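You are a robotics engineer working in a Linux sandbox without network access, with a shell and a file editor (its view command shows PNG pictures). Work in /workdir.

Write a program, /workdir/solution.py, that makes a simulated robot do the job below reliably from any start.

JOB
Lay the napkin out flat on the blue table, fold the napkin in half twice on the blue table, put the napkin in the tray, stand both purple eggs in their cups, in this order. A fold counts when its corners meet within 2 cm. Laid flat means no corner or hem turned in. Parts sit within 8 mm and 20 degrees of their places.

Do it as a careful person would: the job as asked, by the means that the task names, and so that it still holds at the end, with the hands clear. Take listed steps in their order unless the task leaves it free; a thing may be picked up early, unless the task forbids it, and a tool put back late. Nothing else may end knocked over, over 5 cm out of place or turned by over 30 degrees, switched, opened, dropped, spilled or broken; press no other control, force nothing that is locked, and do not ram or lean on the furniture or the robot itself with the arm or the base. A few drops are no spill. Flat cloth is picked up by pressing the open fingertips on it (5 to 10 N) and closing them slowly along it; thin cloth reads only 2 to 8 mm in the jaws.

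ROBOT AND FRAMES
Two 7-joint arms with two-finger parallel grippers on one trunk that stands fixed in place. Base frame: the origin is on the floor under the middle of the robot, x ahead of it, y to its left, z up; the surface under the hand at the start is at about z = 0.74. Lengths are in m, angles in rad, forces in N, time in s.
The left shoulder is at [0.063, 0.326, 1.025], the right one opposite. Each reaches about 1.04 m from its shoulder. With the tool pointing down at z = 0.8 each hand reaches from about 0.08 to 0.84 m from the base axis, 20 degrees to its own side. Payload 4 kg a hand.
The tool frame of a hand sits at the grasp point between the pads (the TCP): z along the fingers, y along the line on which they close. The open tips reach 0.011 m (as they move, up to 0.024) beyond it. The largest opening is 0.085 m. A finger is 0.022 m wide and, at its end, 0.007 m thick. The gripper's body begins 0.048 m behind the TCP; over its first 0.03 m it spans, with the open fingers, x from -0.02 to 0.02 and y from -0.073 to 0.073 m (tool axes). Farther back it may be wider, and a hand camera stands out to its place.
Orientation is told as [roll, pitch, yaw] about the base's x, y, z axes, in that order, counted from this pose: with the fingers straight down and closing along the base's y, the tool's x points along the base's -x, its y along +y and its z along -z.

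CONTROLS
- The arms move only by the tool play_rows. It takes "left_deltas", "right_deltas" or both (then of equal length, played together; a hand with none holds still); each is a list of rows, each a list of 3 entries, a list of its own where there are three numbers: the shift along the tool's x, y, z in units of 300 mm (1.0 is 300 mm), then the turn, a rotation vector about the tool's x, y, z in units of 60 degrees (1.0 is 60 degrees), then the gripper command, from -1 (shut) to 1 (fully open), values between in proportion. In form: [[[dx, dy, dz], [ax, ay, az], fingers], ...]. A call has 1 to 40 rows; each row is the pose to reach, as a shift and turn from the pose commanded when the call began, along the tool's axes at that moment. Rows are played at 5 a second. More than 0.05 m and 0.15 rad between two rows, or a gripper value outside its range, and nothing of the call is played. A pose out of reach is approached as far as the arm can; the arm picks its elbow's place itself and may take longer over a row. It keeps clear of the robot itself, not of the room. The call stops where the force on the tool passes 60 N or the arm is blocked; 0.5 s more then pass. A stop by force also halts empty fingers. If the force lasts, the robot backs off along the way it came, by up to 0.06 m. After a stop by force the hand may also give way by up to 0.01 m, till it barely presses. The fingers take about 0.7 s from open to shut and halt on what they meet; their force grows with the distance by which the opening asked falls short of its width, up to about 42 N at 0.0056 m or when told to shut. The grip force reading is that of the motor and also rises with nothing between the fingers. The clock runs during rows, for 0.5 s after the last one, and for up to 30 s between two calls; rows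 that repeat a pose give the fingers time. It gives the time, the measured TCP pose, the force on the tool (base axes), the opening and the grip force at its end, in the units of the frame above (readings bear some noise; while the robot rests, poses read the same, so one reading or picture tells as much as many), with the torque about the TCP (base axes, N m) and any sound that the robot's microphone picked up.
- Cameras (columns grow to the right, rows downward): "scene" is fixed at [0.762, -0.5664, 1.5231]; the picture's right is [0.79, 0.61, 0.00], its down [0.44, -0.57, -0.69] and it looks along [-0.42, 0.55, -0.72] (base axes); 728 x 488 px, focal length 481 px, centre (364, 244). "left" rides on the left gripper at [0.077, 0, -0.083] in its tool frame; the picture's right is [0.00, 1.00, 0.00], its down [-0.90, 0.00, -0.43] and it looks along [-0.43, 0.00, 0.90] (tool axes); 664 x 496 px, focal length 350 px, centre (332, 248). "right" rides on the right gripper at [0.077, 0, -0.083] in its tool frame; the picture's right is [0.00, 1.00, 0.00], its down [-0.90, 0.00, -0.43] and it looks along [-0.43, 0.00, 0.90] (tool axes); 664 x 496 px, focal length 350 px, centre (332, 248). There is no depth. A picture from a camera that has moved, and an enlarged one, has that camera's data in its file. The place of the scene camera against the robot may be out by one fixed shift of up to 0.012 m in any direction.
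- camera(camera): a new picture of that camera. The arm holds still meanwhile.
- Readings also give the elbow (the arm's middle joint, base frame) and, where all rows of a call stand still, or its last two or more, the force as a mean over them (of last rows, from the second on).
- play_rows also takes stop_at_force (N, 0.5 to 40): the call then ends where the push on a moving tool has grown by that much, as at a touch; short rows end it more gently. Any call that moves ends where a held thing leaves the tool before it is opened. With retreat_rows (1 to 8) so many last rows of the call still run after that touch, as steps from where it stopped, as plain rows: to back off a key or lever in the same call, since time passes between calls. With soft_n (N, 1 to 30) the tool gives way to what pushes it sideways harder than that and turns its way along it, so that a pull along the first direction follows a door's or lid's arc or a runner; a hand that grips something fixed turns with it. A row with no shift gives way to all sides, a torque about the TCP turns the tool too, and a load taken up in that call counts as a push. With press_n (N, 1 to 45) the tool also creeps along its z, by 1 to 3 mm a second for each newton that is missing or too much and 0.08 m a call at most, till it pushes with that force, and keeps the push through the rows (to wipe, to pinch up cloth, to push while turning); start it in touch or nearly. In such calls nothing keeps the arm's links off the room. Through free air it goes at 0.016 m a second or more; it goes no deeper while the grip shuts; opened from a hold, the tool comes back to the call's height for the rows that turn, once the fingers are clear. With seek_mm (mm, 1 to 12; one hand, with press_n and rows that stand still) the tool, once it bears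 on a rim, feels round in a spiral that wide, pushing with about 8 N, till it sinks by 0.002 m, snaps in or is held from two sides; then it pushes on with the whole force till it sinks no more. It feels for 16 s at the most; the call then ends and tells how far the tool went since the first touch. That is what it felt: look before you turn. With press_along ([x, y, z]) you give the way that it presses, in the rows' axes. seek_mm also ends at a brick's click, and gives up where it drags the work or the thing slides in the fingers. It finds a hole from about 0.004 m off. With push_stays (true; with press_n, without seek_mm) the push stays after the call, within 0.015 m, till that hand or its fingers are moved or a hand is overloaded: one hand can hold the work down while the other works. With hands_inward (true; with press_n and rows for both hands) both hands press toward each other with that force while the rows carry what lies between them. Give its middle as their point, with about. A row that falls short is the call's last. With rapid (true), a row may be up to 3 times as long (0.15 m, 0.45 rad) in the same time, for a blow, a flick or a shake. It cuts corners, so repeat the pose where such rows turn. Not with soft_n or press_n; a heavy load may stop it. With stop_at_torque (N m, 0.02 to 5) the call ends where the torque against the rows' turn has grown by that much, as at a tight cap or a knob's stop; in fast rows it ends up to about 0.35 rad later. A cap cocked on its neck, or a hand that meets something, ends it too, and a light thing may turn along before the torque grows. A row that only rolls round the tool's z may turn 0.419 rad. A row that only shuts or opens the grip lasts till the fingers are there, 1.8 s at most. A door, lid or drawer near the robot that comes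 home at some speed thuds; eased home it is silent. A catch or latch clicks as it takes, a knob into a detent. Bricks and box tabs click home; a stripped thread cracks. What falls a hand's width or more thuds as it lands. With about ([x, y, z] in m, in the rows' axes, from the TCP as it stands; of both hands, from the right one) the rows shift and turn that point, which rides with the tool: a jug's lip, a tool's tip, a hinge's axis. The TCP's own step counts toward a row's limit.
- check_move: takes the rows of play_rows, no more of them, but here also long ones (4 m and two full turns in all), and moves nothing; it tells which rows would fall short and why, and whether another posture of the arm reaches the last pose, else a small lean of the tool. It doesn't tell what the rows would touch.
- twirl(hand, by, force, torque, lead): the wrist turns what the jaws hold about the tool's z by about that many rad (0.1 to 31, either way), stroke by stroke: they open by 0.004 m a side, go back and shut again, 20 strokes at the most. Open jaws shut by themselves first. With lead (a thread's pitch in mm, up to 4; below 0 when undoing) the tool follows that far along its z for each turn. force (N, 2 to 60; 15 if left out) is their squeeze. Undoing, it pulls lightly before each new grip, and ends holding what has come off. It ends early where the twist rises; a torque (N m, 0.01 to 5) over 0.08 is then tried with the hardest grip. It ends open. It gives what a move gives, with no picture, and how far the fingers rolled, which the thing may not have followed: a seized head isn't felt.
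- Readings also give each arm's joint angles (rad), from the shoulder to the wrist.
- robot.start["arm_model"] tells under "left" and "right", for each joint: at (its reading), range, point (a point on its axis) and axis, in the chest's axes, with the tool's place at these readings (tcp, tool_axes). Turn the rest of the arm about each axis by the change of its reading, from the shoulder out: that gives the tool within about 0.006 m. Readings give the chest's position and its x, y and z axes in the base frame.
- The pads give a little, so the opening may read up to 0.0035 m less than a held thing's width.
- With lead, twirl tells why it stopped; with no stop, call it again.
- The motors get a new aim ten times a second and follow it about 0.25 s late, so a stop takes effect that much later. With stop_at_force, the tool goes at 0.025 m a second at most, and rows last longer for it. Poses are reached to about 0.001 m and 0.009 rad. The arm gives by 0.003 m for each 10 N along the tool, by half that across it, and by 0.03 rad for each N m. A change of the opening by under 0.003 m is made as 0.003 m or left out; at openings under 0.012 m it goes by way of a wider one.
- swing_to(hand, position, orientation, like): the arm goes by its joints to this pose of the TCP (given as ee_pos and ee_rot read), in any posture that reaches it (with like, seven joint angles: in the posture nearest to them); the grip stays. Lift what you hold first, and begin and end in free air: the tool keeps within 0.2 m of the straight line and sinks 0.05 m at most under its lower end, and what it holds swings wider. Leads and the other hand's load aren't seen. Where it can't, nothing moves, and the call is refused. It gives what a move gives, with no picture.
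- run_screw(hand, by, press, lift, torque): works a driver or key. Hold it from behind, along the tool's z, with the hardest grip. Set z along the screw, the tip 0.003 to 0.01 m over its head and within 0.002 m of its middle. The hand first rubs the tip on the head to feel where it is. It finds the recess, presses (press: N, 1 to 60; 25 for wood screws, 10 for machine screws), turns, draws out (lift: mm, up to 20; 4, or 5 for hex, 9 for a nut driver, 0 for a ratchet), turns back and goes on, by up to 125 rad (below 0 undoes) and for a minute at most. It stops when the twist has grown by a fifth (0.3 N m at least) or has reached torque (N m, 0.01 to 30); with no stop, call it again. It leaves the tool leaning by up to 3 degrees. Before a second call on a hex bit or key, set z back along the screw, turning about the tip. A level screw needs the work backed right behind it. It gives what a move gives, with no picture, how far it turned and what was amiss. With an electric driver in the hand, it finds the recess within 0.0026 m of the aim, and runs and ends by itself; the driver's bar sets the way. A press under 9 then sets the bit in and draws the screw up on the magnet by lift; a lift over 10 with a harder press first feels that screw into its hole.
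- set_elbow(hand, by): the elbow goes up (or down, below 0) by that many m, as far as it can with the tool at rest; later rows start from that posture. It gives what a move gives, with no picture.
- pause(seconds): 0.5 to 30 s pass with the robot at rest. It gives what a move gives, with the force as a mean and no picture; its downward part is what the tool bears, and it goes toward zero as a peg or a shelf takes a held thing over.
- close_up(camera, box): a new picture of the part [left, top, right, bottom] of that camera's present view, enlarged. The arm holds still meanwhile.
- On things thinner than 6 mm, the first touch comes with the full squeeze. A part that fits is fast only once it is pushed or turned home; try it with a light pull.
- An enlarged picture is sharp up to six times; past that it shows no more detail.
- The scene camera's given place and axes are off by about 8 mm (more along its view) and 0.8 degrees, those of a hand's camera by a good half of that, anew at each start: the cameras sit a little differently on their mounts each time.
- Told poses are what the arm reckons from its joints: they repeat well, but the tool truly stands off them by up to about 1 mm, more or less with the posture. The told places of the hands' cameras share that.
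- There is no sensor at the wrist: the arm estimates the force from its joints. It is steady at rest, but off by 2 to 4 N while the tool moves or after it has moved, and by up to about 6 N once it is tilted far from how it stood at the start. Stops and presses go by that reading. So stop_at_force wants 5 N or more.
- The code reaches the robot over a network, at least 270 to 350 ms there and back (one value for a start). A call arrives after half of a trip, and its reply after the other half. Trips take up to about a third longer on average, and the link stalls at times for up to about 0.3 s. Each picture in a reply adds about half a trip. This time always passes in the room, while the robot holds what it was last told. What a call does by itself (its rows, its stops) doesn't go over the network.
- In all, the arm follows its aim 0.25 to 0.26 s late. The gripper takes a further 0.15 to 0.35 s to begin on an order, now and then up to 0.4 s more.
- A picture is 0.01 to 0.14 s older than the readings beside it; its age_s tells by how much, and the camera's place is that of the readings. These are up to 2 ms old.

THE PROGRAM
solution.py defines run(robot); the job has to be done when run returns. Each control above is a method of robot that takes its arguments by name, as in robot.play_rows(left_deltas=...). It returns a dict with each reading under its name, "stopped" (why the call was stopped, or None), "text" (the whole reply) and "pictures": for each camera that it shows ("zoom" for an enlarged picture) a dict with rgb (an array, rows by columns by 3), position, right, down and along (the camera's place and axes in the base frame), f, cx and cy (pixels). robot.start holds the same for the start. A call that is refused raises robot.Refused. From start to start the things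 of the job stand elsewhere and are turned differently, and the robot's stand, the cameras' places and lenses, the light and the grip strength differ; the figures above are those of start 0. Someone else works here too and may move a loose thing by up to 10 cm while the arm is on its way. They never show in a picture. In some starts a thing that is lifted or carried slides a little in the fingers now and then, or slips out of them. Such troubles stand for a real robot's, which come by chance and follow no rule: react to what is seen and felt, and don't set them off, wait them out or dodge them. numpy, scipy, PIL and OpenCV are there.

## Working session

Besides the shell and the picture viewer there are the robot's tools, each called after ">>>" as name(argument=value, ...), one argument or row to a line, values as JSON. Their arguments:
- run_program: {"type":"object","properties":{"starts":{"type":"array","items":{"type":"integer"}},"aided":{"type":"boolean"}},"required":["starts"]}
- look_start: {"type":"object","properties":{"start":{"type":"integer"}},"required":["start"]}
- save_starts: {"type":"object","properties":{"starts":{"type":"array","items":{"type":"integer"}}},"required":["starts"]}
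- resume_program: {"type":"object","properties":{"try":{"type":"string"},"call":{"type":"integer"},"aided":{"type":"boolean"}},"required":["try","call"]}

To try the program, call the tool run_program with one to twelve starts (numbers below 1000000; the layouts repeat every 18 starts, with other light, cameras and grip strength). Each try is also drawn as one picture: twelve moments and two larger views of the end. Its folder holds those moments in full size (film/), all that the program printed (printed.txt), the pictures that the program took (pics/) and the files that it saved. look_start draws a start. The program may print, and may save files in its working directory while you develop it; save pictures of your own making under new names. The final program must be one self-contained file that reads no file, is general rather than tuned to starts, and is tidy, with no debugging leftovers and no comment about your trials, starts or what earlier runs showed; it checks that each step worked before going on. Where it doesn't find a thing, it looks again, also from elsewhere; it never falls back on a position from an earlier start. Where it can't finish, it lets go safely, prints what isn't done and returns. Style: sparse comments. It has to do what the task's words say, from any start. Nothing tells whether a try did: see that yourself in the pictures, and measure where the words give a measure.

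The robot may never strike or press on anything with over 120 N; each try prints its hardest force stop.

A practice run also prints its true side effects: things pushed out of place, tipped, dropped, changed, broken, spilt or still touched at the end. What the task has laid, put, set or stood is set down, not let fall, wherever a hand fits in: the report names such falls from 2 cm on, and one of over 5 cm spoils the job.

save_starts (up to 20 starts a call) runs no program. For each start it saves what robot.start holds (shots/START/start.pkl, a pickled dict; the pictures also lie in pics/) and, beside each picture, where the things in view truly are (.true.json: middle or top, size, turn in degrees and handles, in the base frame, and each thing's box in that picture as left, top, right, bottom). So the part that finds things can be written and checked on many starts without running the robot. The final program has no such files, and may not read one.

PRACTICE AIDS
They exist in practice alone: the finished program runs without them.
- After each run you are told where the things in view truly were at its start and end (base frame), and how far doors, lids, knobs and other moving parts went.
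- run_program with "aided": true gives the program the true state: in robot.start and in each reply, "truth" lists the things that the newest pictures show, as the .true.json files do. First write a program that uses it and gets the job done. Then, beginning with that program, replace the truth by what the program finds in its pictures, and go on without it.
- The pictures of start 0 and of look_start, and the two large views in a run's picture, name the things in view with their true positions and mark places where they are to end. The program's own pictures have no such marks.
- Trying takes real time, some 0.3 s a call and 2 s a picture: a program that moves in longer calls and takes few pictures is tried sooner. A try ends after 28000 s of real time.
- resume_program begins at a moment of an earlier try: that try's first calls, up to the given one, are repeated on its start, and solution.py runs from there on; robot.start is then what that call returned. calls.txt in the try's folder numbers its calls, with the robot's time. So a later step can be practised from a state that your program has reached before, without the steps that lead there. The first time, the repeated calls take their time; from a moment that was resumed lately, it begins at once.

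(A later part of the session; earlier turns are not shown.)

```bash
cd /workdir/dev; cat job2.py; cat dbg.py; cat m4.py; cat e24.py; cat e26.py; cat build.sh; cat sm.sh
```

```text
    # The tray

    def look_at_tray(self):
        """The napkin as it shows in the tray, if it does; finds the tray anew."""
        A = self.arms
        TAG[0] = "tray"  #D
        for aside in ((0, 0), (0.1, 0), (0, 0.1), (0, -0.1)):
            A.travel({"right": aimed("right", v3(self.tray + aside, RIM), 0.62, lean=(-0.25, 0)), "left": self.rest("left")})
            pic = A.shot("right")
            tray = find_tray(pic)
            if tray:
                self.tray, self.tray_way = tray
                cloth = find_cloth_in_tray(pic, *tray)
                placed(A, cloth, self.tray)  #D
                return cloth
        raise GiveUp("the tray was not found")

    def draw_in(self, cloth):
        """Pinches a pleat across the last crease, and draws the napkin over the rim and into the tray."""
        A = self.arms
        f = cloth.facing(-heading(SLANT))
        inward, behind = perp(unit(f[2] - f[1])), perp(self.tray_way)
        point = (f[1] + f[2]) / 2 + 0.012 * inward
        wide = VAR.get("wide", 0.07)  #D
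        grip = grip_at("right", point, perp(inward), (-wide / 2, wide / 2), perp(behind))
        hung("t.start", A, inward, point, "right")  #D

        def at(back, z):
            return {"right": reachable("right", pose(v3(self.tray + back * behind, z), grip.pose.yaw + grip.turn, 0))}

        if self.pinch({"right": grip}, [(0, 0), (0, 0)], {"right": 0.002}, 0.004):
            hung("t.pinched", A, inward, point, "right")  #D
            lead = dist(point, f.mean(0))
            self.carry(({"right": A.at["right"].moved(0.02 * UP)}, 0.012), (at(0.21, 0.765), 0.012, 12), (at(0.16, 0.795), 0.015),
                       (at(0.06, 0.795), 0.015), (at(0.03 - lead, 0.762), 0.015), (at(-lead, 0.75), 0.01))
            hung("t.laid", A, behind, self.tray, "right")  #D
        if A.at["right"].tip[2] < 0.755:
            self.stroke({"right": np.zeros(2)}, wide)
        self.let_go(["right"])

    def slide(self, cloth):
        """Presses both fingertips on the napkin and draws it to the middle of the tray."""
        A = self.arms
        off = self.tray - cloth.middle
        tip = v3(cloth.middle + 0.04 * unit(off), TRAY_FLOOR + 0.008)
        p = on_table("right", pose(tip, fit_yaw("right", tip, angle(off)), OPEN))
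        A.travel({"right": p.back(0.03)}, ({"right": p}, 0.015))
        A.play([{"right": p}] * 4 + between({"right": p}, {"right": p.moved(v3(off))}, 0.004) + [{"right": p.moved(v3(off))}] * 2, press_n=5)
        self.let_go(["right"])

    def into_tray(self, cloth):
        self.look_at_tray()
        for _ in range(3):
            self.draw_in(cloth)
            inside = self.look_at_tray()
            if inside:
                break
            folds, cloth = self.folded()
            if folds != 2:
                cloth = self.fold_napkin()
        for _ in range(3):
            if not inside or dist(inside.middle, self.tray) < 0.005:
                break
            self.slide(inside)
            inside = self.look_at_tray()
        if not inside:
            raise GiveUp("the napkin would not go into the tray")

    # Eggs

    def egg_scene(self):
        """Rough places of both eggs, and points on the stand and on the tray's rim."""
        A = self.arms
        A.straighten("right")
        eggs = []
        for aside in ((0.08, -0.13), (0.2, -0.13), (-0.05, -0.13), (0.08, 0.2)):
            aim = self.tray + aside
            A.travel({"right": aimed("right", v3(aim, TABLE), 0.68, lean=(-0.3, 0)), "left": self.rest("left")}, height=0.88)
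            pic = A.shot("right")
            if aside == (0.08, -0.13):
                self.tray, self.tray_way = find_tray(pic) or (self.tray, self.tray_way)
                plan = Plan(pic, aim - 0.35, aim + 0.35, TABLE + 0.008, 0.003)
            eggs += [p for p, _ in find_eggs(pic) if all(dist(p, q) > 0.03 for q in eggs)]
            if len(eggs) >= 2:
                break
        r, g, b = plan.rgb.transpose(2, 0, 1)
        stand = plan.opened(g > 1.35 * np.maximum(r, b), 0.012)
        rim = self.over_tray(plan.grid, 0.002) & ~self.over_tray(plan.grid, -0.008)
        return eggs, [np.insert(plan.grid[stand], 2, TABLE + 0.015, 1), np.insert(plan.grid[rim], 2, RIM, 1)]

    def egg_view(self, near):
        pic = self.arms.shot("right")
        return [(pic["position"], outline) for p, outline in find_eggs(pic, near[2]) if dist(p, near) < 0.025][:1]

    def egg_views(self, near):
        """The egg's outlines from two sides and from above."""
        across = perp(unit((near - SHOULDER["right"])[:2]))
        views = []
        for lean in (0.5, -0.5, 0):
            self.arms.travel({"right": aimed("right", near, 0.26, lean=lean * across - (0.1, 0))}, height=0.86)
            views += self.egg_view(near)
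        return views

    def look_at_cups(self):
        A = self.arms
        for far, within in ((0.3, 0.04), (0.55, 0.15), (0.3, 0.04)):
            near = self.cups.mean(0)
            A.travel({"right": aimed("right", v3(near, CUP_TOP), far, lean=(-0.18, 0))}, height=0.88)
            pic = A.shot("right")
            eggs = [next((cup for cup in self.cups if dist(cup, p[:2]) < 0.009), p) for p, _ in find_eggs(pic)]
            cups = find_cups(pic, near, within, eggs)
            log("cups", cups)  #D
            if cups is not None:
                self.cups = cups
                if dist(cups.mean(0), near) < 0.02 and within < 0.1:
                    return
        raise GiveUp("the cups were not found")

    def move_egg(self, egg, views, cup, tops, others):
        """Takes the egg to the cup in the best way that the arm can do; tells whether there was one."""
        A = self.arms
        rims = [np.insert(c + 0.0235 * WAYS, 2, CUP_TOP, 1) for c in self.cups]
        domes = [np.insert(p[:2] + r * WAYS, 2, SEAT + z, 1) for p in others for r, z in ((0.021, 0.008), (0.016, 0.02), (0.011, 0.026), (0.005, 0.028))]
        relief = Relief(np.vstack(tops + rims + domes))
        options = [(worth - sum(dist(grip.wrist, p.wrist) < 0.02 and abs(grip.yaw - p.yaw) < 0.3 for p in self.tried) - 2 * (z > 0.85), grip, end, z)
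                   for worth, grip, end in ways_to_cup(egg, cup, relief) for z in (0.804, 0.855)]
        options.sort(key=lambda option: -option[0])
        for worth, grip, end, z in options[:40] + options[40::25]:
            across = [{"right": p.but(tip=v3(p.tip, z), width=EGG_SHUT)} for p in (grip, end)]
            path = [row["right"] for row in between(*across, 0.015)]
            if (all(ease(p, relief) > 0 for p in [grip.back(0.04), grip.back(0.08), *path, end.back(0.04), end.back(0.08)])
                    and (z > 0.85 or all(dist(p.tip[:2], q[:2]) > 0.052 for p in path for q in others))):
                approach = A.way_to({"right": grip.back(0.08)}, 0.88)
                log("  try", round(worth, 2), grip.tip, grip.yaw, grip.lean, end.tip, end.yaw, end.lean, z)  #D
                if A.can(*approach, {"right": grip}, *across, {"right": end}):
                    break
        else:
            return False
        self.tried.append(grip)
        A.go(*approach)
        last = self.egg_view(egg.middle)
        seen = last and fit_egg(views + last, egg.middle)
        if not seen or dist(seen.middle, egg.middle) > 0.003 or seen.axis @ egg.axis < 0.95:
            return True
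        if A.go(({"right": grip}, 0.02), stop_at_force=12):
            A.play([{"right": grip.but(width=w)} for w in (0.052, 0.045, EGG_SHUT, EGG_SHUT)])
            log("  grip", A.reply["time"], A.width("right"), A.reply["right_grasp_force"], A.reply["right_joint angles"])  #D
            if A.width("right") > EGG_SHUT + 0.002 and A.go((across[0], 0.012), (across[1], 0.02), (across[1], 1, 2)):
                A.go(({"right": end}, 0.01), stop_at_force=12)
                log("  set", A.reply["time"], A.width("right"), A.force("right"), A.reply["right_joint angles"])  #D
            elif A.width("right") > EGG_SHUT + 0.002:
                A.go((across[0], 0.02), ({"right": grip.but(width=EGG_SHUT)}, 0.012))
            A.play([{"right": A.at["right"].but(width=w)} for w in [0.046] * 8 + [0.052] * 4 + [EGG_OPEN] * 3])
        A.go(({"right": A.at["right"].back(0.08)}, 0.02))
        return True

    def stand_eggs(self):
        self.tried = []
        for _ in range(12):
            places, tops = self.egg_scene()
            self.look_at_cups()
            cup_of = [next((k for k in (0, 1) if dist(p[:2], self.cups[k]) < 0.02), None) for p in places]
            log("EGGS", self.arms.reply["time"], np.array(places), cup_of, egg_truth(self.arms))  #D
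            standing = 0
            for i in sorted(range(len(places)), key=lambda i: (cup_of[i] is None, dist(places[i][:2], self.tray))):
                views = self.egg_views(places[i])
                egg = fit_egg(views, places[i])
                if egg and cup_of[i] is not None and egg.axis[2] > 0.975 and egg.middle[2] < SEAT + 0.004:
                    standing += 1
                elif egg:
                    cup = self.cups[cup_of[i] if cup_of[i] is not None else int(0 in cup_of)]
                    if self.move_egg(egg, views, cup, tops, [p for p in places if p is not places[i]]):
                        break
            if standing == 2:
                return
        raise GiveUp("the eggs would not both stand in their cups")


VAR, SID = {}, [0]
RES = "0"


def report(tag, A, cloth, k=None):
    T = nap(A.seen)
    c = np.array(T["own_corners"]) if T else np.zeros((4, 3))
    out = []
    for q in (cloth.points() if cloth else []):
        j = int(np.argmin(np.linalg.norm(c[:, :2] - q.p, axis=1)))
        if (q.match > 0.55 or dist(c[j, :2], q.p) < 0.008) and (k is None or dist(k.p, q.p) < 0.03):
            d = np.round((q.p - c[j, :2]) * 1000).astype(int)
            out.append(f"c{j}k{q.kind}:{q.match:.2f}({d[0]},{d[1]})")
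    if tag == "close":
        return log("  close", *out)
    log(tag, A.reply["time"], T and T["lies_open"], "top", T and T["top_z"], [round(dist(c[i], c[i - 1]) * 1000) for i in range(4)], "z", np.round((c[:, 2] - TABLE) * 1000).astype(int),
        cloth and f"area {cloth.area / SIDE ** 2:.3f} {'' if cloth.whole else 'CUT'}", *out)


def run(robot):
    import traceback, pickle
    SID[0] = IDS[min(IDS, key=lambda k: abs(k - robot.start.get("left_ee_pos", [0])[0]))]
    if robot.start["time"] > 1:
        SID[0] = TIMES[min(TIMES, key=lambda t: abs(t - robot.start["time"]))]
        log("resumed", robot.start["time"], SID[0])
    try:
        main(robot)
    except Exception:
        log("CRASH", traceback.format_exc())
    pickle.dump(DUMP, open("dump.pkl", "wb"))


def gaps(tag, A):
    T = nap(A.seen)
    if T:
        c = np.array(T["own_corners"])
        d = sorted(round(dist(p, q) * 1000) for p, q in itertools.combinations(c, 2))
        log(tag, A.reply["time"], "open", T["lies_open"], "gap", d[:2] if T["lies_open"] > 0.38 else d[-1])


REF = []


def corners(tag, A, shoot=False, cam="left"):
    if shoot:
        TAG[0] = tag
        A.shot(cam)
    T = nap(A.seen)
    if T:
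        c = np.array(T["own_corners"])
        q = np.stack([(c[:, :2] - REF[0]) @ REF[1], (c[:, :2] - REF[0]) @ REF[2], c[:, 2] - TABLE], 1)
        log("  @" + tag, str(np.round(q * 1000).astype(int).tolist()).replace(" ", ""), round(1000 * max(dist(p, q) for p in c for q in c)),
            round(1000 * max(dist(p[:2], q[:2]) for p in c for q in c)), [A.width(h) for h in HANDS if A.width(h) < 0.02])


def egg_truth(A):
    return [(t["centre"], t["yaw"], t["tilt"]) for t in A.seen.get("truth", []) if t["name"] == "purple egg"]


def hung(tag, A, along, origin=None, cam="left"):
    TAG[0] = tag
    A.shot(cam)
    T = nap(A.seen)
    if T:
        c = np.array(T["own_corners"])
        o = np.mean([A.at[h].tip[:2] for h in HANDS], 0) if origin is None else origin
        q = np.stack([(c[:, :2] - o) @ along, (c[:, :2] - o) @ perp(along), c[:, 2] - TABLE], 1)
        log("  @" + tag, str(np.round(q * 1000).astype(int).tolist()).replace(" ", ""), [A.width(h) for h in HANDS if A.width(h) < 0.02])


def placed(A, cloth, tray):
    T, tr = nap(A.seen), next((t for t in A.seen.get("truth", []) if "tray" in t["name"]), None)
    if cloth and T and tr:
        c = np.array((tr.get("centre") or tr.get("top") or tr["top_centre"])[:2])
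        C = np.array(T["own_corners"])
        log("TRAY", A.reply["time"], "gap", round(1000 * max(dist(p, q) for p in C for q in C)), "open", T["lies_open"], "true off", np.rint((np.array(T["centre"][:2]) - c) * 1000), "seen", np.rint((cloth.middle - tray) * 1000))


def main(robot):
    J = Job(robot); A = J.arms
    k = [1, 2, 3, 4, 5, 6, 8, 9, 11, 13, 15, 16].index(SID[0])
    VAR.update(limit=620, wide=(0.07, 0.056)[k % 2], redo=SID[0] in (2, 3, 5, 9), jumble=SID[0] not in (2, 3))
    eggs = not VAR["redo"]
    log("VAR", VAR)
    if VAR["redo"]:
        VAR["limit"] = 480
    quick(J, SID[0])
    J.into_tray(J.fold_napkin())
    if eggs and A.reply["time"] < 400:
        J.stand_eggs()
        log("DONE", A.reply["time"])


def stag(tag, A, inward, cam="right"):
    """corners relative to the lowest-index bottom layer, in layer order by the first look"""
    TAG[0] = tag
    A.shot(cam)
    T = nap(A.seen)
    if T:
        c = np.array(T["own_corners"])
        o = c[np.argmin(c[:, 2])] if not VAR.get("o") else c[VAR["o"][0]]
        VAR.setdefault("o", [int(np.argmin(c[:, 2]))])
        q = np.stack([(c - o)[:, :2] @ inward, (c - o)[:, :2] @ perp(inward), c[:, 2] - o[2]], 1)
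        log("  @" + tag, str(np.round(q * 1000).astype(int).tolist()).replace(" ", ""), round(1000 * max(dist(p, q) for p in c for q in c)), [A.width(h) for h in HANDS if A.width(h) < 0.02])


def main(robot):
    J = Job(robot); A = J.arms
    quick(J, SID[0], False)
    cloth = J.overview()
    f = cloth.facing(-heading(SLANT))
    inward, behind = perp(unit(f[2] - f[1])), perp(J.tray_way)
    point = cloth.edge((f[1] + f[2]) / 2)[0]
    stag("start", A, inward, "left")
    grip = grip_at("right", point, inward, (-0.006, BITE2), behind)
    grip = grip._replace(pose=grip.pose.but(lean=grip.pose.lean - TILT * inward).moved(0.002 * UP))

    def at(back, z):
        return {"right": reachable("right", pose(v3(J.tray + back * behind, z), grip.pose.yaw + grip.turn, 0))}

    J.pinch({"right": grip}, [(0, 1)], {"right": 0.002}, 0.003)
    stag("t.pinched", A, inward, "left")
    lead = dist(point, f.mean(0)) - BITE2
    J.carry(({"right": A.at["right"].moved(0.02 * UP)}, 0.012), (at(0.21, 0.765), 0.012, 12), (at(0.16, 0.795), 0.015),
            (at(0.06, 0.795), 0.015), (at(0.03 - lead, 0.762), 0.015), (at(-lead, 0.752), 0.01))
    stag("t.laid", A, behind)
    J.let_go(["right"], 0.03)
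    J.look_at_tray()
    stag("end", A, behind)


BITE2, TILT = 0.016, 0.06


def flip(J, frame):
    A = J.arms
    ends, goals = {"left": frame[2], "right": frame[1]}, {"left": frame[3], "right": frame[0]}
    along = unit(goals["left"] - ends["left"])
    across = -perp(along)
    inset, lean = {"left": P["il"], "right": -P["ir"]}, {"left": P["ll"], "right": -P["lr"]}
    REF[:] = goals["left"], along, across
    corners("start", A)
    bite = P["bite"]

    def at(h, p, z, width=0.0, tilt=0.0):
        tip = v3(p - across * inset[h], TABLE + z)
        q = grounded(reachable(h, pose(tip, fit_yaw(h, p, angle(across) + PI, 0, 2 * PI), width, across * lean[h])))
        return q.but(lean=q.lean - along * tilt)

    def over(t, z):
        return {h: at(h, ends[h] + along * bite + (goals[h] - ends[h] + P["dx"] * across + (P["da"] - 2 * bite) * along) * t, z) for h in HANDS}

    grips = {h: Grip(at(h, ends[h] + along * (bite - 0.005) / 2, 0.001, bite + 0.005, 0.05), along, 0) for h in HANDS}
    log("room", room({h: g.pose for h, g in grips.items()}))
    J.pinch(grips, [(0, 1)], step=P["step"])
    corners("pinched", A, True)
    arc = [(over(t, z), 0.025) for t, z in ((0.08, 0.04), (0.25, 0.09), (0.5, 0.11), (0.75, 0.085), (0.9, 0.045))]
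    J.carry(*arc, (over(1, 0.01), 0.015))
    corners("carried", A, True)
    A.play([{h: A.at[h].but(width=OPEN) for h in HANDS}] * 3)
    corners("opened", A, True)
    inset["left"] = P["sl"]
    J.sweep({h: at(h, goals[h] - along * (bite + 0.022), 0.004) for h in HANDS}, along)
    corners("swept", A, True)


def main(robot):
    J = Job(robot); A = J.arms
    quick(J, SID[0], False)
    flip(J, J.overview().facing(-heading(SLANT)))
    J.folded()


P = dict(il=0.058, ir=0.016, ll=0.16, lr=0.36, sl=0.058, bite=0.038, dx=0.008, da=0.004, step=0.006)
#!/bin/bash
cd /workdir/dev; cat core.py vis.py egg.py job.py job2.py ids.py times.py dbg.py $1 > ../solution.py; python -m pyflakes ../solution.py 2>/dev/null; python -c "import ast;ast.parse(open('../solution.py').read())"
#!/bin/bash
# one-line story of each run
for r in "$@"; do echo "== $(basename $r) $(grep -E "^(CYCLE|FOLD|REDO|TRAY|DONE|  folds|  lost|.*GiveUp:|.*Error)" $r/log.txt | sed -E 's/^CYCLE (\S+).*/\1/; s/^FOLD ([0-9]+)\S* open (\S+) gap /| F@\1 \2 /; s/^  folds /v/; s/^TRAY ([0-9]+)\S* /| TRAY@\1 /; s/\.0\b//g; s/, /,/g; s/ +/ /g; s/true off/t/; s/open //; s/^REDO.*/| REDO/' | tr '\n' ' ')"; done
```

```bash
cd /workdir/dev; cat vis.py; cat egg.py
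```

```text
def project(pic, pts):
    d = np.asarray(pts, float) - pic["position"]
    w = np.maximum(d @ pic["along"], 1e-6)
    return np.stack([d @ pic["right"] / w * pic["f"] + pic["cx"] - 0.5,
                     d @ pic["down"] / w * pic["f"] + pic["cy"] - 0.5], -1)


def onto(pic, uv, z):
    u, v = (np.asarray(uv, float) + 0.5 - [pic["cx"], pic["cy"]]).T / pic["f"]
    ray = np.multiply.outer(u, pic["right"]) + np.multiply.outer(v, pic["down"]) + pic["along"]
    return pic["position"][:2] + ray[..., :2] * (z - pic["position"][2]) / ray[..., 2:]


def corrected(pic, mount):
    told = np.stack([pic["right"], pic["down"], pic["along"]], 1)
    right, down, along = (told @ Rot.from_rotvec(mount[:3]).as_matrix()).T
    return dict(pic, position=pic["position"] + told @ mount[3:], right=right, down=down, along=along)


class Plan:
    """A hand camera's picture laid onto a level plane; rows run along x, columns along y."""

    def __init__(self, pic, lo, hi, z, res=0.001):
        self.lo, self.res = np.array(lo, float), res
        self.grid = np.stack(np.meshgrid(np.arange(lo[0], hi[0], res), np.arange(lo[1], hi[1], res), indexing="ij"), -1)
        u, v = project(pic, np.insert(self.grid, 2, z, -1)).astype(np.float32).transpose(2, 0, 1)
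        self.rgb = cv2.remap(pic["rgb"], u, v, cv2.INTER_LINEAR).astype(np.float32)
        rows, cols = pic["rgb"].shape[:2]
        fingers = np.interp(abs(u - pic["cx"]) / pic["f"], *FINGERS) if pic.get("open", True) else 0.05
        self.seen = (u > 0) & (v > 0) & (u < cols - 1) & (v < rows - 1) & ((v - pic["cy"]) / pic["f"] < fingers)
        r, _, b = cv2.GaussianBlur(self.rgb, (0, 0), 0.7).transpose(2, 0, 1)
        self.warm = (r - b) / (r + b + 8)

    def xy(self, rc):
        return self.lo + np.asarray(rc, float) * self.res

    def at(self, img, xy):
        rc = ((np.asarray(xy) - self.lo) / self.res).astype(np.float32).reshape(1, -1, 2)
        return cv2.remap(img.astype(np.float32), rc[..., 1], rc[..., 0], cv2.INTER_LINEAR).reshape(np.shape(xy)[:-1])

    def disc(self, across):
        n = int(across / self.res) | 1
        return cv2.getStructuringElement(cv2.MORPH_ELLIPSE, (n, n))

    def opened(self, mask, across):
        return cv2.morphologyEx(mask.astype(np.uint8), cv2.MORPH_OPEN, self.disc(across)) > 0

    def blobs(self, mask, least):
        n, labels, stats, _ = cv2.connectedComponentsWithStats(mask.astype(np.uint8))
        return [labels == i for i in sorted(range(1, n), key=lambda i: -stats[i, 4]) if stats[i, 4] * self.res ** 2 > least]


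def find_tray(pic):
    """Middle of the tray and the direction of its long side."""
    plan = Plan(pic, (0.1, -0.6), (0.9, 0.3), RIM, 0.002)
    wood = plan.seen & (plan.warm > 0.15) & (plan.rgb[..., 0] > 0.95 * plan.rgb[..., 1])
    pieces = plan.blobs(plan.opened(wood, 0.03), 0.001)
    for n in range(1, len(pieces) + 1):
        box = cv2.boxPoints(cv2.minAreaRect(plan.grid[np.any(pieces[:n], 0)].astype(np.float32))).astype(float)
        short, long = sorted((box[1] - box[0], box[2] - box[1]), key=np.linalg.norm)
        if dist([np.linalg.norm(long), np.linalg.norm(short)], TRAY) < 0.02:
            return box.mean(0), unit(long) * np.sign(long[0])
    return None


def find_rims(pic, near, within):
    """Middles of what look like cups' rims, the plainest first."""
    plan = Plan(pic, near - within - 0.07, near + within + 0.07, CUP_TOP)
    blue = np.log(cv2.GaussianBlur(plan.rgb[..., 2], (0, 0), 0.8) + 10)

    def ring(way, r):
        return np.roll(blue, tuple(np.rint(-way * r / plan.res).astype(int)), (0, 1))

    def exact(middle):
        radii = CUP_R + np.arange(-0.003, 0.003, 0.0001)
        ridge = sum(w * plan.at(blue, middle + WAYS[:, None] * (radii + d)[:, None]) for w, d in ((2, 0), (-1, 0.003), (-1, -0.003)))
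        rim = middle + WAYS * radii[ridge.argmax(1), None]
        return optimize.least_squares(lambda c: np.linalg.norm(rim - c[:2], axis=1) - c[2], [*middle, CUP_R],
                                      loss="soft_l1", f_scale=0.0003).x[:2]

    score = sum(np.clip(ring(w, CUP_R) - np.maximum(ring(w, CUP_R - 0.004), ring(w, CUP_R + 0.004)), -0.05, 0.1) for w in WAYS) / 32
    score[cv2.erode(plan.seen.astype(np.uint8), plan.disc(0.056), borderValue=0) == 0] = 0
    peaks = np.argwhere((score == ndimage.maximum_filter(score, 15)) & (score > 0.015))
    return [exact(plan.xy(p)) for p in sorted(peaks, key=lambda p: -score[tuple(p)])[:6]]


def find_cups(pic, near, within, eggs=()):
    """Middles of the two cups, the left one first; a cup may be hidden under one of the eggs."""
    places = find_rims(pic, near, within) + [egg[:2] for egg in eggs]
    pairs = (np.array([p, q]) for i, p in enumerate(places) for q in places[:i] if abs(dist(p, q) - CUP_GAP) < 0.006)
    return next((pair[np.argsort(-pair[:, 1])] for pair in pairs), None)


def calibrate(views):
    """Mount errors of the hand cameras from views (hand, picture, the cups in it); also the cups and the misfit."""
    pixels = [project(pic, np.insert(cups, 2, CUP_TOP, 1)) for _, pic, cups in views]

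    def misfit(x):
        mount, cups = dict(zip(HANDS, x[:12].reshape(2, 6))), x[12:].reshape(2, 2)
        off = [onto(corrected(pic, mount[h]), uv, CUP_TOP) - cups for (h, pic, _), uv in zip(views, pixels)]
        return np.concatenate([np.ravel([(d.mean(0) / 0.001, (d[0] - d[1]) / 0.0004) for d in off]),
                               x[:12] / np.tile([0.015] * 3 + [0.008] * 3, 2)])

    fit = optimize.least_squares(misfit, np.r_[np.zeros(12), views[-1][2].ravel()], loss="soft_l1", x_scale=0.01)
    return dict(zip(HANDS, fit.x[:12].reshape(2, 6))), fit.x[12:].reshape(2, 2), abs(fit.fun[:-12]).max()


def fit_line(pts):
    middle = pts.mean(0)
    _, s, axes = np.linalg.svd(pts - middle, full_matrices=False)
    return middle, axes[0], s[1] / math.sqrt(len(pts))


KINDS = ((0, 0), (0, 1), (1, 0), (1, 1))
Corner = namedtuple("Corner", "p a b kind match")


class Cloth:
    """The napkin's outline in a plan, anticlockwise, a point to the millimetre."""

    def __init__(self, plan, mask, known):
        self.plan, self.mask = plan, mask
        self.area = mask.sum() * plan.res ** 2
        self.middle = plan.grid[mask].mean(0)
        line = max(cv2.findContours(mask.astype(np.uint8), cv2.RETR_EXTERNAL, cv2.CHAIN_APPROX_NONE)[0], key=len)
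        line = ndimage.gaussian_filter1d(plan.xy(line[:, 0, ::-1]), 1.0, axis=0, mode="wrap")
        line = np.vstack([line, line[:1]])
        run = np.r_[0, np.cumsum(np.linalg.norm(np.diff(line, axis=0), axis=1))]
        line = np.stack([np.interp(np.arange(0, run[-1], 0.001), run, k) for k in line.T], -1)
        self.line = line if cross(line, np.roll(line, -1, 0)).sum() > 0 else line[::-1]
        self.true = plan.at(cv2.erode(known.astype(np.uint8), plan.disc(0.008), borderValue=0), self.line) > 0.99
        self.whole = self.true.mean() > 0.995

    def index(self, p):
        return int(np.linalg.norm(self.line - p, axis=1).argmin())

    def gap(self, p):
        return dist(self.line[self.index(p)], p)

    def edge(self, p):
        """The place on the outline nearest to p, and the way inward from it."""
        part = self.line.take(self.index(p) + np.arange(-13, 14), axis=0, mode="wrap")
        return part.mean(0), perp(unit(part[-8:].mean(0) - part[:8].mean(0)))

    def weave(self, places, a, b, n, kinds=KINDS):
        """Where among the places n by n checks start best: how well, there, and which of the first two stripes are yellow."""
        g = (np.arange(3 * n) + 0.5) / 3
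        v = self.plan.at(self.plan.warm, places[:, None, None] + CHECK * (g[:, None, None] * a + g[:, None] * b)).reshape(len(places), -1)
        v -= v.mean(1, keepdims=True)
        models = [np.array([0, 0.33, 1])[((g.astype(int) + i) % 2)[:, None] + (g.astype(int) + j) % 2].ravel() for i, j in kinds]
        match = v @ np.array([unit(m - m.mean()) for m in models]).T / (np.linalg.norm(v, axis=1, keepdims=True) + 1e-9)
        i, k = np.unravel_index(match.argmax(), match.shape)
        return float(match[i, k]), places[i], kinds[k]

    def top_corner(self, centre, a, b):
        """Follows the top layer's checks from the napkin's centre out to its corner; None if they break off."""
        def near(mm):
            return np.mgrid[-mm:mm + 1, -mm:mm + 1].reshape(2, -1).T @ np.array([a, b]) / 1000

        worst, p, (i, j) = self.weave(centre + (3 * CHECK - 0.002) * (a + b) + near(7), a, b, 2)
        self.chain = [worst]  #D
        for _ in range(7):
            match, p, (i, j) = self.weave(p + CHECK * (a + b) + near(3), a, b, 2, [(1 - i, 1 - j)])
            self.chain.append(match)  #D
            worst = min(worst, match)
        self.last = p + 2 * CHECK * (a + b)  #D
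        return p + 2 * CHECK * (a + b) if worst > 0.6 else None

    def points(self):
        """The outline's pointed places, the likeliest true corners first."""
        c, n = self.line, len(self.line)
        a, b = np.roll(c, -14, 0) - c, np.roll(c, 14, 0) - c
        turn = np.arctan2(cross(a, b), (a * b).sum(1)) % (2 * PI)
        found = []
        for i in np.flatnonzero((turn == ndimage.minimum_filter1d(turn, 21, mode="wrap")) & (turn < 2.3)):
            sides = [(i + s * np.arange(3, 26)) % n for s in (1, -1)]
            (m, a, bend_a), (k, b, bend_b) = (fit_line(c[s]) for s in sides)
            a, b = a * np.sign(a @ (m - c[i])), b * np.sign(b @ (k - c[i]))
            if cross(a, b) > 0.5 and self.true[sides].all():
                p = m + a * cross(k - m, b) / cross(a, b)
                (small, _, kind), (large, _, same) = (max((self.weave(p[None], a * s, b * s, k) for s in (0.92, 1, 1.1)), key=lambda w: w[0]) for k in (2, 3))
                kind, same = sum(kind), sum(same)
                faults = 0.6 * max(abs(a @ b) - 0.2, 0) + 200 * max(bend_a, bend_b, 0.0006) - 0.12 + 60 * max(dist(p, c[i]) - 0.003, 0)
                found.append(Corner(p, a, b, kind, 0.7 * small + 0.3 * large * (kind == same) - faults))
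        return sorted(found, key=lambda k: -k.match)

    def frame(self):
        """The four corners of the outline's straight sides, anticlockwise."""
        box = cv2.boxPoints(cv2.minAreaRect(self.line.astype(np.float32))).astype(float)
        box = box if cross(box[1] - box[0], box[2] - box[1]) > 0 else box[::-1]
        sides = []
        for p, q in zip(box, np.roll(box, -1, 0)):
            along, depth = (self.line - p) @ unit(q - p), (self.line - p) @ perp(unit(q - p))
            part = self.line[(along > 0.03) & (along < dist(p, q) - 0.03) & (depth < 0.05)]
            for _ in range(3):
                middle, way, _ = fit_line(part)
                part = part[(part - middle) @ perp(way) * np.sign(way @ (q - p)) < 0.005]
            sides.append((middle, way))
        return np.array([m + a * cross(k - m, b) / cross(a, b) for (m, a), (k, b) in zip(sides, sides[-1:] + sides)])

    def flat(self, share, side, blunt, dent):
        """Whether it shows that share of a square, with no shorter side, no blunter corner and no deeper dent."""
        if self.area < share * SIDE ** 2:
            return False
        frame = self.frame()
        sides = np.roll(frame, -1, 0) - frame
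        within = np.min([(self.line - p) @ perp(unit(s)) for p, s in zip(frame, sides)], 0)
        log("  square", float(self.area / SIDE ** 2), float(np.linalg.norm(sides, axis=1).min()), [round(1000 * self.gap(p)) for p in frame], float(within.max()))  #D
        return np.linalg.norm(sides, axis=1).min() > side and max(map(self.gap, frame)) < blunt and within.max() < dent

    def facing(self, way):
        """The frame, beginning at the side that faces that way."""
        frame = self.frame()
        return np.roll(frame, -min(range(4), key=lambda i: perp(unit(frame[i - 3] - frame[i])) @ way), 0)

    def folds(self, crease):
        """How often it is folded in half with the corners meeting, the first crease facing that way; None if not so."""
        if not 0.2 < self.area / SIDE ** 2 < 0.56:
            return None
        f = self.facing(crease)
        sides, middle = np.linalg.norm(np.roll(f, -1, 0) - f, axis=1), (f[0] + f[1]) / 2
        if sides[0] > 0.26:
            count, sizes, quarters = 1, sides / (2, 1, 2, 1), [(middle, f[0], f[3]), (middle, f[1], f[2])]
        else:
            count, sizes, quarters = 2, sides, [(f[1], f[0], f[3])]
        across = unit(f[2] + f[3] - 2 * middle)
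        tops = [(self.top_corner(centre, unit(end - centre), across), corner) for centre, end, corner in quarters]
        log("  folds", count, np.rint(sizes * 1000), [top is not None and round(1000 * dist(top, corner)) for top, corner in tops])  #D
        neat = 0.163 < sizes.min() and sizes.max() < 0.19 and all(top is not None and dist(top, corner) < 0.018 for top, corner in tops)
        return count if neat else None


def find_cloth(plan, known, near=None):
    """The checked cloth among the warm-coloured patches of the known part of the plan."""
    known = known & plan.seen
    if known.mean() < 0.1:
        return None
    table = np.percentile(plan.warm[known], 10)
    checks = abs(plan.warm - cv2.blur(plan.warm, plan.disc(0.03).shape)) > 0.08
    yellow = (plan.rgb[..., 1] > 1.4 * plan.rgb[..., 2]) & (plan.rgb[..., 0] > plan.rgb[..., 1])
    blobs = plan.blobs(plan.opened(known & (plan.warm > table + 0.17), 0.003), 0.001)
    blobs = [b for b in blobs if checks[b].mean() > 0.2 and yellow[b].mean() > 0.08]
    if near is not None:
        blobs.sort(key=lambda b: np.linalg.norm(plan.grid[b] - near, axis=1).min())
    return Cloth(plan, ndimage.binary_fill_holes(blobs[0]), known) if blobs else None


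def find_cloth_in_tray(pic, tray, way):
    """The napkin on the tray's floor, where its white and yellow checks differ from the wood."""
    plan = Plan(pic, tray - 0.22, tray + 0.22, TRAY_FLOOR + 0.005)
    u, v = (plan.grid - tray) @ way, (plan.grid - tray) @ perp(way)
    floor = plan.seen & (abs(u) < TRAY[0] / 2 - 0.012) & (abs(v) < TRAY[1] / 2 - 0.012)
    yellow = plan.opened(floor & (plan.warm > np.median(plan.warm[floor]) + 0.15), 0.005)
    white = plan.opened(floor & (plan.warm < np.median(plan.warm[floor]) - 0.12), 0.005)
    white &= (u < 0.095) | (abs(v) > 0.07)
    blobs = plan.blobs(cv2.morphologyEx((yellow | white).astype(np.uint8), cv2.MORPH_CLOSE, np.ones((31, 31))), 0.01)
    return Cloth(plan, ndimage.binary_fill_holes(blobs[0]), floor) if blobs else None


Egg = namedtuple("Egg", "middle axis")


def find_eggs(pic, z=CUP_TOP):
    """For each egg its rough middle, taken to be that high, and its outline as the normals of planes that touch it."""
    r, g, b = cv2.GaussianBlur(pic["rgb"].astype(np.float32), (0, 0), 1.0).transpose(2, 0, 1)
    purple = cv2.morphologyEx((np.minimum(r, b) > 1.1 * g + 2).astype(np.uint8), cv2.MORPH_OPEN, np.ones((5, 5)))
    for line in cv2.findContours(purple, cv2.RETR_EXTERNAL, cv2.CHAIN_APPROX_NONE)[0]:
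        extent = ((line[:, 0] + 0.5 - [pic["cx"], pic["cy"]]) @ WAYS.T).max(0) + 0.3
        normals = np.c_[WAYS, -extent / pic["f"]] @ np.array([pic["right"], pic["down"], pic["along"]])
        normals /= np.linalg.norm(normals, axis=1, keepdims=True)
        ray = np.linalg.lstsq(normals, np.full(len(WAYS), -0.023), rcond=None)[0]
        scale = (z - pic["position"][2]) / ray[2]
        if 0.7 < scale < 1.35:
            yield pic["position"] + ray * scale, normals[normals[:, 2] > -0.25]


def fit_egg(views, near):
    """The egg, its axis toward the pointed end, that fits the views (camera's place, outline); None if none does."""
    if len(views) < 2:
        return None
    normals, offsets = np.vstack([n for _, n in views]), np.concatenate([n @ (eye - near) for eye, n in views])

    def misfit(x):
        u = normals @ unit(x[3:])
        bulge = np.sqrt(EGG_R ** 2 * (1 - u * u) + (EGG_L * u) ** 2) - EGG_POINT * u * (1 - u * u)
        return np.r_[normals @ x[:3] + 1000 * (bulge - offsets), np.linalg.norm(x[3:]) - 1]

    fits = [optimize.least_squares(misfit, [0, 0, 0, *axis], loss="soft_l1", f_scale=0.3)
            for axis in (UP, *map(v3, WAYS[::8]), *(unit(v3(way, 1)) for way in WAYS[4::8]))]
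    best = min(fits, key=lambda fit: (fit.x[5] < -0.4, fit.cost))
    axis = unit(best.x[3:])
    log("  fit", len(views), near + best.x[:3] / 1000, axis, float(np.median(abs(best.fun))))  #D
    return Egg(near + best.x[:3] / 1000, axis) if np.median(abs(best.fun)) < 1 else None


EGG_OPEN, EGG_SHUT = 0.062, 0.038
# The hand as boxes: spans along the tool's x and y, and back from the fingertips.
HAND_BOXES = (((-0.011, 0.011), (0.031, 0.039), (0.003, 0.04)), ((-0.014, 0.014), (0.031, 0.06), (0.04, 0.07)),
              ((-0.02, 0.02), (0.0, 0.07), (0.072, 0.11)), ((-0.054, 0.1), (0.0, 0.02), (0.1, 0.14)),
              ((-0.046, 0.1), (0.0, 0.046), (0.14, 0.18)), ((-0.046, 0.046), (0.0, 0.046), (0.18, 0.38)))
HAND_POINTS = np.array([(x, s * y, -z) for box in HAND_BOXES for s in (1, -1)
                        for x, y, z in itertools.product(*(np.linspace(a, b, 2 + int((b - a) / 0.014)) for a, b in box))])


class Relief:
    """The heights of what stands on the table, from points on its tops, with sloping flanks for a margin."""

    def __init__(self, tops, res=0.002):
        self.res, self.lo, self.size = res, tops.min(0)[:2] - 0.03, ((np.ptp(tops, axis=0)[:2] + 0.06) / res).astype(int)
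        heights = np.full(self.size, TABLE)
        np.maximum.at(heights, self.cells(tops), tops[:, 2])
        self.heights = ndimage.grey_dilation(heights, structure=-5 * res * np.maximum(np.hypot(*np.mgrid[-8:9, -8:9]) - 1.5, 0))

    def cells(self, points):
        return tuple(np.clip(np.rint((points[:, :2] - self.lo) / self.res).astype(int), 0, self.size - 1).T)

    def gap(self, points):
        return (points[:, 2] - self.heights[self.cells(points)]).min()


def ease(p, relief):
    """How well the right hand can take this pose, by its reach, its wrist's bend and twist and its room; below zero it cannot."""
    arm, rot = p.wrist - SHOULDER["right"], p.rot
    reach = np.linalg.norm(arm)
    if not 0.29 < reach < REACH:
        return -9
    dip = math.acos((reach ** 2 + FOREARM ** 2 - UPPER_ARM ** 2) / (2 * reach * FOREARM))
    x, y, z = Rot.from_rotvec(dip * v3(perp(unit(arm[:2])))).apply(arm / reach) @ rot
    bend, twist, gap = math.acos(z), math.atan2(y, x), relief.gap(p.tip + HAND_POINTS @ rot.T)
    if not (0.45 < bend < 1.9 and abs(twist) < 2.45 and gap > 0.001):
        return -9
    return (3 + 50 * min(gap, 0.012) - 2 * abs(reach - 0.55) - 0.5 * (bend - 1.25) ** 2 - 0.1 * twist ** 2
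            - 0.6 * p.lean @ p.lean - abs(rot[2, 1]))


def egg_grips(egg, pitch, width, level=0.25):
    """Poses that close across the egg's axis, with the fingers at that angle to it."""
    side = unit(np.cross(UP, egg.axis) + (0, 1e-6, 0))
    frame = np.stack([np.cross(side, egg.axis), side, egg.axis], 1)
    for rot in frame @ Rot.from_euler("ZY", [(angle(w), pitch) for w in WAYS]).as_matrix() @ FLIP:
        if rot[2, 2] < -0.66 and abs(rot[2, 1]) < level:
            p = pose_of(egg.middle + 0.008 * rot[:, 2], rot, width)
            yield p.but(yaw=fit_yaw("right", p.tip, p.yaw, 0, 2 * PI))


def ways_to_cup(egg, cup, relief):
    """Pairs of a grip and a pose at the cup, each with its worth; a lying egg may be left aslant there, to be taken anew."""
    goals = [(0, Egg(v3(cup, SEAT), UP))]
    if egg.axis[2] < 0.5:
        goals += [(2 * tilt, Egg(v3(cup + 0.003 * way, SEAT - 0.001), v3(way * math.sin(tilt), math.cos(tilt))))
                  for tilt in (0.8, 1.05) for way in WAYS[::2]]
    for pitch in np.arange(-7, 8) * PI / 12:
        grips = [(ease(p, relief), p) for p in egg_grips(egg, pitch, EGG_OPEN)]
        ends = [(ease(p, relief) - cost, p) for cost, goal in goals for p in egg_grips(goal, pitch, EGG_SHUT, 0.01)] if grips else []
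        for (a, grip), (b, end) in itertools.product(grips, ends):
            if min(a, b) > -5:
                yield a + b - 0.1 * abs(end.yaw - grip.yaw), grip, end
```

```bash
cd /workdir/dev; cat ids.py | cut -c1-300; cat times.py; cat last.sh; cat t15.py; ls /workdir; ls /workdir/runs | tail -20; nproc
```

```text
IDS = {0.4801: 0, 0.4424: 1, 0.5073: 2, 0.5342: 3, 0.4969: 4, 0.4972: 5, 0.4214: 6, 0.4389: 7, 0.5307: 8, 0.4503: 9, 0.4653: 10, 0.4111: 11, 0.504: 12, 0.476: 13, 0.4333: 14, 0.5033: 15, 0.448: 16, 0.5254: 17}
MOUNTS = {16: [[-0.0023, 0.0028, -0.0056, 0.0017, -0.0, 0.0003], [-0.0009, 0.0122, -0.0006, -0.0002, -0.0009, -0.004], [0.5248, -0.2465], [0.5248, -0.3147]], 9: [[-0.0007, 0.003, 0.0081, -0.0008, 0.0048, -0.004], [-0.0009, -0.0013, -0.0076, -0.0028, -0.0, -0.0014], [0.5249, -0.0452], [0.5249, -0.113
TRAYS = [(.452,-.18),(.452,-.23),(.402,-.23),(.552,-.13),(.502,-.23),(.452,-.13),(.502,-.23),(.502,-.23),(.502,-.28),(.402,-.08),(.402,-.13),(.502,-.18),(.402,-.18),(.502,-.18),(.402,-.23),(.552,-.08),(.402,-.28),(.552,-.23)]


def quick(J, sid, swing=True):
    A = J.arms
    if sid not in MOUNTS:
        return J.survey()
    m = MOUNTS[sid]
    A.mount, J.cups = {"left": np.array(m[0]), "right": np.array(m[1])}, np.array(m[2:])
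    J.tray, J.tray_way, J.edge = np.array(TRAYS[sid]), np.array([1.0, 0]), TRAYS[sid][0] - 0.195
    J.site = np.array([max(J.edge + 0.04, 0.31) + SIDE / 2, J.tray[1] + 0.38])
    if swing:
        A.swing("right", pose([0.45, -0.28, 1.02], PI, OPEN))
        A.swing("left", pose([0.45, 0.26, 1.02], PI, OPEN))
TIMES = {197.8: 1, 213.9: 8, 157.1: 1, 171.7: 8}
#!/bin/bash
cd /workdir; date +%T; for r in $(ls -d runs/* | tail -${1:-1}); do grep -E "@|TRAY|FOLD|folds|pinch |CRASH|Error|!" $r/log.txt | sed -E 's/ \[\]//; s/\],\[/ /g; s/\[\[//; s/\]\]/ ;/; s/\[-?[0-9.]+, -?[0-9.]+\], [0-9.]+, (0\.[0-9]+\))/\1/g' | cut -c1-130; done
import sys; sys.path.insert(0,'/workdir/dev')
from dv import *
T=[]
for r in sys.argv[2:]:
    n=0
    for d in pics(r):
        if d['tag'] in sys.argv[1].split(','):
            if d['tag']=='tray':
                if not d['nap'] or n>0 or d['nap']['centre'][1]>0: continue
                n+=1; T.append(tile(d,0.26,260))
            else:
                im=cv2.resize(rgb(d)['rgb'],(347,260),interpolation=cv2.INTER_AREA)[:,43:303].copy(); cv2.putText(im,d['name']+d['tag'],(2,11),0,0.4,(255,255,255),1); T.append(im)
sheet(T,len(sys.argv[1].split(',')))
dev
pics
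runs
shots
solution.py
start0
w
052_start3
052_start4
052_start5
052_start8
052_start9
053_start1
053_start11
053_start13
053_start15
053_start16
053_start2
053_start3
053_start4
053_start5
053_start6
053_start8
053_start9
054_start8
055_start8
056_start8
2
```

```bash
cd /workdir; for r in runs/053_start*; do echo "== $r"; grep -E "@(start|pinched|opened|swept)|FOLD|folds" $r/log.txt | head -9 | sed -E 's/ \[\]//; s/\],\[/ /g; s/\[\[//; s/\]\]/ ;/' | cut -c1-110; done; dev/last.sh
```

```text
== runs/053_start1
FOLD 157.1 open 0.51 gap [5, 8]
  folds 1 [177.0, 179.0, 182.0, 174.0] [2, 5]
  @start -363,-3,1 -7,-3,1 -2,2,3 -359,-3,2 ; 361 361
  @pinched -330,-4,0 -9,-1,1 -5,4,3 -337,-7,2 ; 332 332 [0.004, 0.0048]
  @opened -23,4,17 -2,-1,1 1,4,3 -5,4,16 ; 28 25
  @swept -26,4,17 -4,-1,1 0,4,3 -8,5,16 ; 29 26
  @swept -17,6,17 -9,1,1 -5,5,4 -8,7,11 ; 19 13
FOLD 197.8 open 0.27 gap 19
  folds 2 [178.0, 180.0, 183.0, 186.0] [9]
== runs/053_start11
FOLD 185.6 open 0.51 gap [7, 7]
  folds 1 [177.0, 181.0, 180.0, 177.0] [3, 7]
  @start -360,-5,1 -1,-8,1 -1,-1,4 -354,-4,5 ; 359 359
  @pinched -323,-10,0 -3,-8,1 -3,-2,5 -324,-15,1 ; 321 321 [0.0041, 0.0017]
  @opened -21,-4,21 -2,-7,1 1,-3,4 -12,-2,21 ; 28 22
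  @swept -23,-5,21 -5,-9,1 -2,-4,4 -14,-3,20 ; 27 21
  @swept -16,-2,18 -11,-8,1 -8,-4,3 -10,1,10 ; 19 9
FOLD 225.5 open 0.27 gap 19
  folds 2 [183.0, 180.0, 179.0, 189.0] [5]
== runs/053_start13
FOLD 340.9 open 0.51 gap [19, 52]
  folds 1 [174.0, 175.0, 190.0, 186.0] [False, 18]
== runs/053_start15
FOLD 404.4 open 0.51 gap [11, 11]
  folds 1 [178.0, 180.0, 183.0, 178.0] [2, 8]
  @start -362,-16,1 -5,-5,1 -1,-4,11 -355,-8,1 ; 362 361
  @pinched -359,-17,1 -12,-1,1 -8,0,11 -336,-26,15 ; 352 352 [0.0048, 0.0032]
  @opened -124,-69,11 -8,0,1 -6,3,9 3,-16,5 ; 139 139
  @swept -39,-18,3 -11,10,1 -6,13,9 7,-8,4 ; 47 47
  @swept -48,-15,4 -17,14,1 -14,17,9 3,-2,4 ; 53 53
FOLD 445.3 open 0.25 gap 53
  folds 2 [164.0, 175.0, 170.0, 193.0] [False]
== runs/053_start16
FOLD 290.4 open 0.51 gap [1, 10]
  folds 1 [178.0, 180.0, 181.0, 179.0] [3, 4]
  @start -359,-4,10 -4,0,11 -1,0,1 -359,-4,9 ; 358 358
  @pinched -341,-17,5 -9,3,11 -6,3,1 -339,-12,6 ; 336 336 [0.004, 0.0033]
  @opened -16,0,24 -3,3,2 -1,2,1 -86,-4,37 ; 92 85
  @swept -13,0,22 -3,3,2 -2,1,1 -95,-59,4 ; 110 110
  @swept -6,4,14 -8,3,2 -7,1,1 -94,-60,9 ; 110 110
FOLD 330.8 open 0.26 gap 110
  folds 2 [178.0, 185.0, 184.0, 182.0] [False]
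== runs/053_start2
FOLD 171.8 open 0.51 gap [5, 5]
  folds 1 [177.0, 180.0, 182.0, 181.0] [3, 5]
  @start -360,-4,1 -2,-9,1 -1,-4,1 -356,-6,3 ; 359 359
  @pinched -328,-9,3 -7,-7,1 -6,-1,1 -335,-10,8 ; 329 329 [0.0032, 0.0027]
  @opened -25,-9,17 3,-10,1 4,-5,1 -11,-10,21 ; 33 29
  @swept -26,-11,18 2,-12,1 2,-8,1 -13,-11,20 ; 33 28
  @swept -14,-8,18 -3,-10,1 -2,-6,1 -3,-10,11 ; 20 11
FOLD 213.4 open 0.27 gap 20
  folds 2 [182.0, 182.0, 183.0, 179.0] [9]
== runs/053_start3
FOLD 143.4 open 0.51 gap [4, 5]
  folds 1 [177.0, 180.0, 179.0, 176.0] [1, 4]
  @start -358,-3,1 -3,0,1 0,0,2 -356,-4,6 ; 358 358
FOLD 171.7 open 0.49 gap [3, 15]
  folds 1 [170.0, 180.0, 176.0, 178.0] [0, False]
FOLD 548.2 open 0.37 gap 320
  folds 2 [211.0, 337.0, 133.0, 315.0] [False]
== runs/053_start4
FOLD 267.5 open 0.52 gap [5, 7]
  folds 1 [178.0, 180.0, 181.0, 178.0] [1, 3]
  @start -362,-4,1 -7,-5,2 -2,-2,7 -359,-1,3 ; 360 360
  @pinched -330,-4,1 -12,-8,2 -8,-5,8 -337,-6,11 ; 329 329 [0.0047, 0.0052]
  @opened -19,4,19 -3,-7,1 3,-5,4 -3,6,17 ; 28 23
  @swept -20,2,19 -5,-11,1 1,-9,4 -5,2,16 ; 28 24
  @swept -1,0,13 -2,-13,1 4,-11,2 5,2,8 ; 18 16
FOLD 308.1 open 0.27 gap 18
  folds 2 [180.0, 180.0, 185.0, 193.0] [5]
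== runs/053_start5
FOLD 134.5 open 0.5 gap [7, 7]
  folds 1 [174.0, 178.0, 180.0, 180.0] [3, 7]
  @start -359,-5,3 -2,-12,1 -3,-5,1 -356,-8,9 ; 356 356
  @pinched -326,-6,1 -8,-9,1 -8,-1,1 -326,-7,6 ; 319 319 [0.0047, 0.0047]
  @opened -49,1,21 -8,-5,1 -9,3,1 -28,-2,25 ; 46 42
  @swept -4,-5,18 -8,-5,1 -9,3,1 3,0,13 ; 20 13
  @swept 2,-7,18 -12,-5,1 -14,4,1 2,1,6 ; 25 19
FOLD 173.8 open 0.26 gap 25
  folds 2 [183.0, 180.0, 177.0, 179.0] [7]
== runs/053_start6
FOLD 175.9 open 0.51 gap [4, 4]
  folds 1 [179.0, 180.0, 182.0, 179.0] [1, 5]
  @start -362,-8,2 -6,-6,1 -3,-4,1 -358,-8,3 ; 359 359
  @pinched -332,-11,1 -11,-4,1 -7,-1,1 -332,-9,7 ; 325 325 [0.0071, 0.0032]
  @opened -18,-26,19 1,-7,1 4,-3,1 -15,-16,18 ; 36 32
  @swept -23,-17,18 1,-7,1 4,-3,1 -14,-17,18 ; 35 31
  @swept 5,-19,14 -4,2,1 -1,7,1 8,-13,13 ; 30 27
FOLD 217.9 open 0.27 gap 30
  folds 2 [178.0, 180.0, 177.0, 194.0] [26]
== runs/053_start8
FOLD 171.7 open 0.51 gap [8, 11]
  folds 1 [177.0, 179.0, 181.0, 176.0] [1, 7]
  @start -364,-7,1 -7,-7,1 -2,-7,11 -356,-8,2 ; 362 362
  @pinched -331,-13,8 -11,-4,1 -6,-4,11 -331,-10,9 ; 326 326 [0.0067, 0.004]
  @opened -14,0,14 -8,-5,1 1,-4,9 -13,-2,20 ; 20 15
  @swept -15,1,15 -9,-5,1 -1,-4,9 -14,-3,20 ; 20 16
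  @swept -12,3,11 -12,-5,1 -4,-3,8 -6,-2,13 ; 14 10
FOLD 213.9 open 0.27 gap 14
  folds 2 [180.0, 181.0, 186.0, 184.0] [7]
== runs/053_start9
FOLD 385.4 open 0.5 gap [5, 11]
  folds 1 [173.0, 178.0, 182.0, 175.0] [10, 8]
  @start -361,-9,5 -358,-5,7 -1,-7,1 -10,-2,4 ; 361 361
  @pinched -330,-17,1 -326,-16,8 -3,-4,1 -13,0,5 ; 327 327 [0.0069, 0.0032]
  @opened -22,-7,17 -30,-3,4 -1,-4,1 -9,1,1 ; 29 29
  @swept -27,-6,16 -29,-1,5 -7,-2,1 -14,2,1 ; 25 22
  @swept 29,-5,8 4,2,5 4,-3,1 -2,2,1 ; 32 32
FOLD 434.8 open 0.28 gap 32
  folds 2 [184.0, 179.0, 201.0, 181.0] [29]
18:58:32
  @start -364,-7,1 -7,-7,1 -2,-7,11 -356,-8,2 ; 362 362
  pinch 181.9 [('left', 0.0045), ('right', 0.0048)]
  @pinched -361,-20,1 -13,-6,1 -7,-6,11 -357,-17,5 ; 354 354 [0.0045, 0.0048]
  @carried -60,-11,7 -10,-6,1 -2,-5,11 -60,-10,14 ; 59 58 [0.0045, 0.0048]
  @opened -8,-1,21 -10,-6,1 -3,-4,9 -3,1,17 ; 21 9
  @swept -7,0,15 -13,-7,1 -5,-4,8 -5,2,13 ; 17 12
FOLD 204.7 open 0.26 gap 17
  folds 2 [180.0, 181.0, 183.0, 186.0] [5]
```

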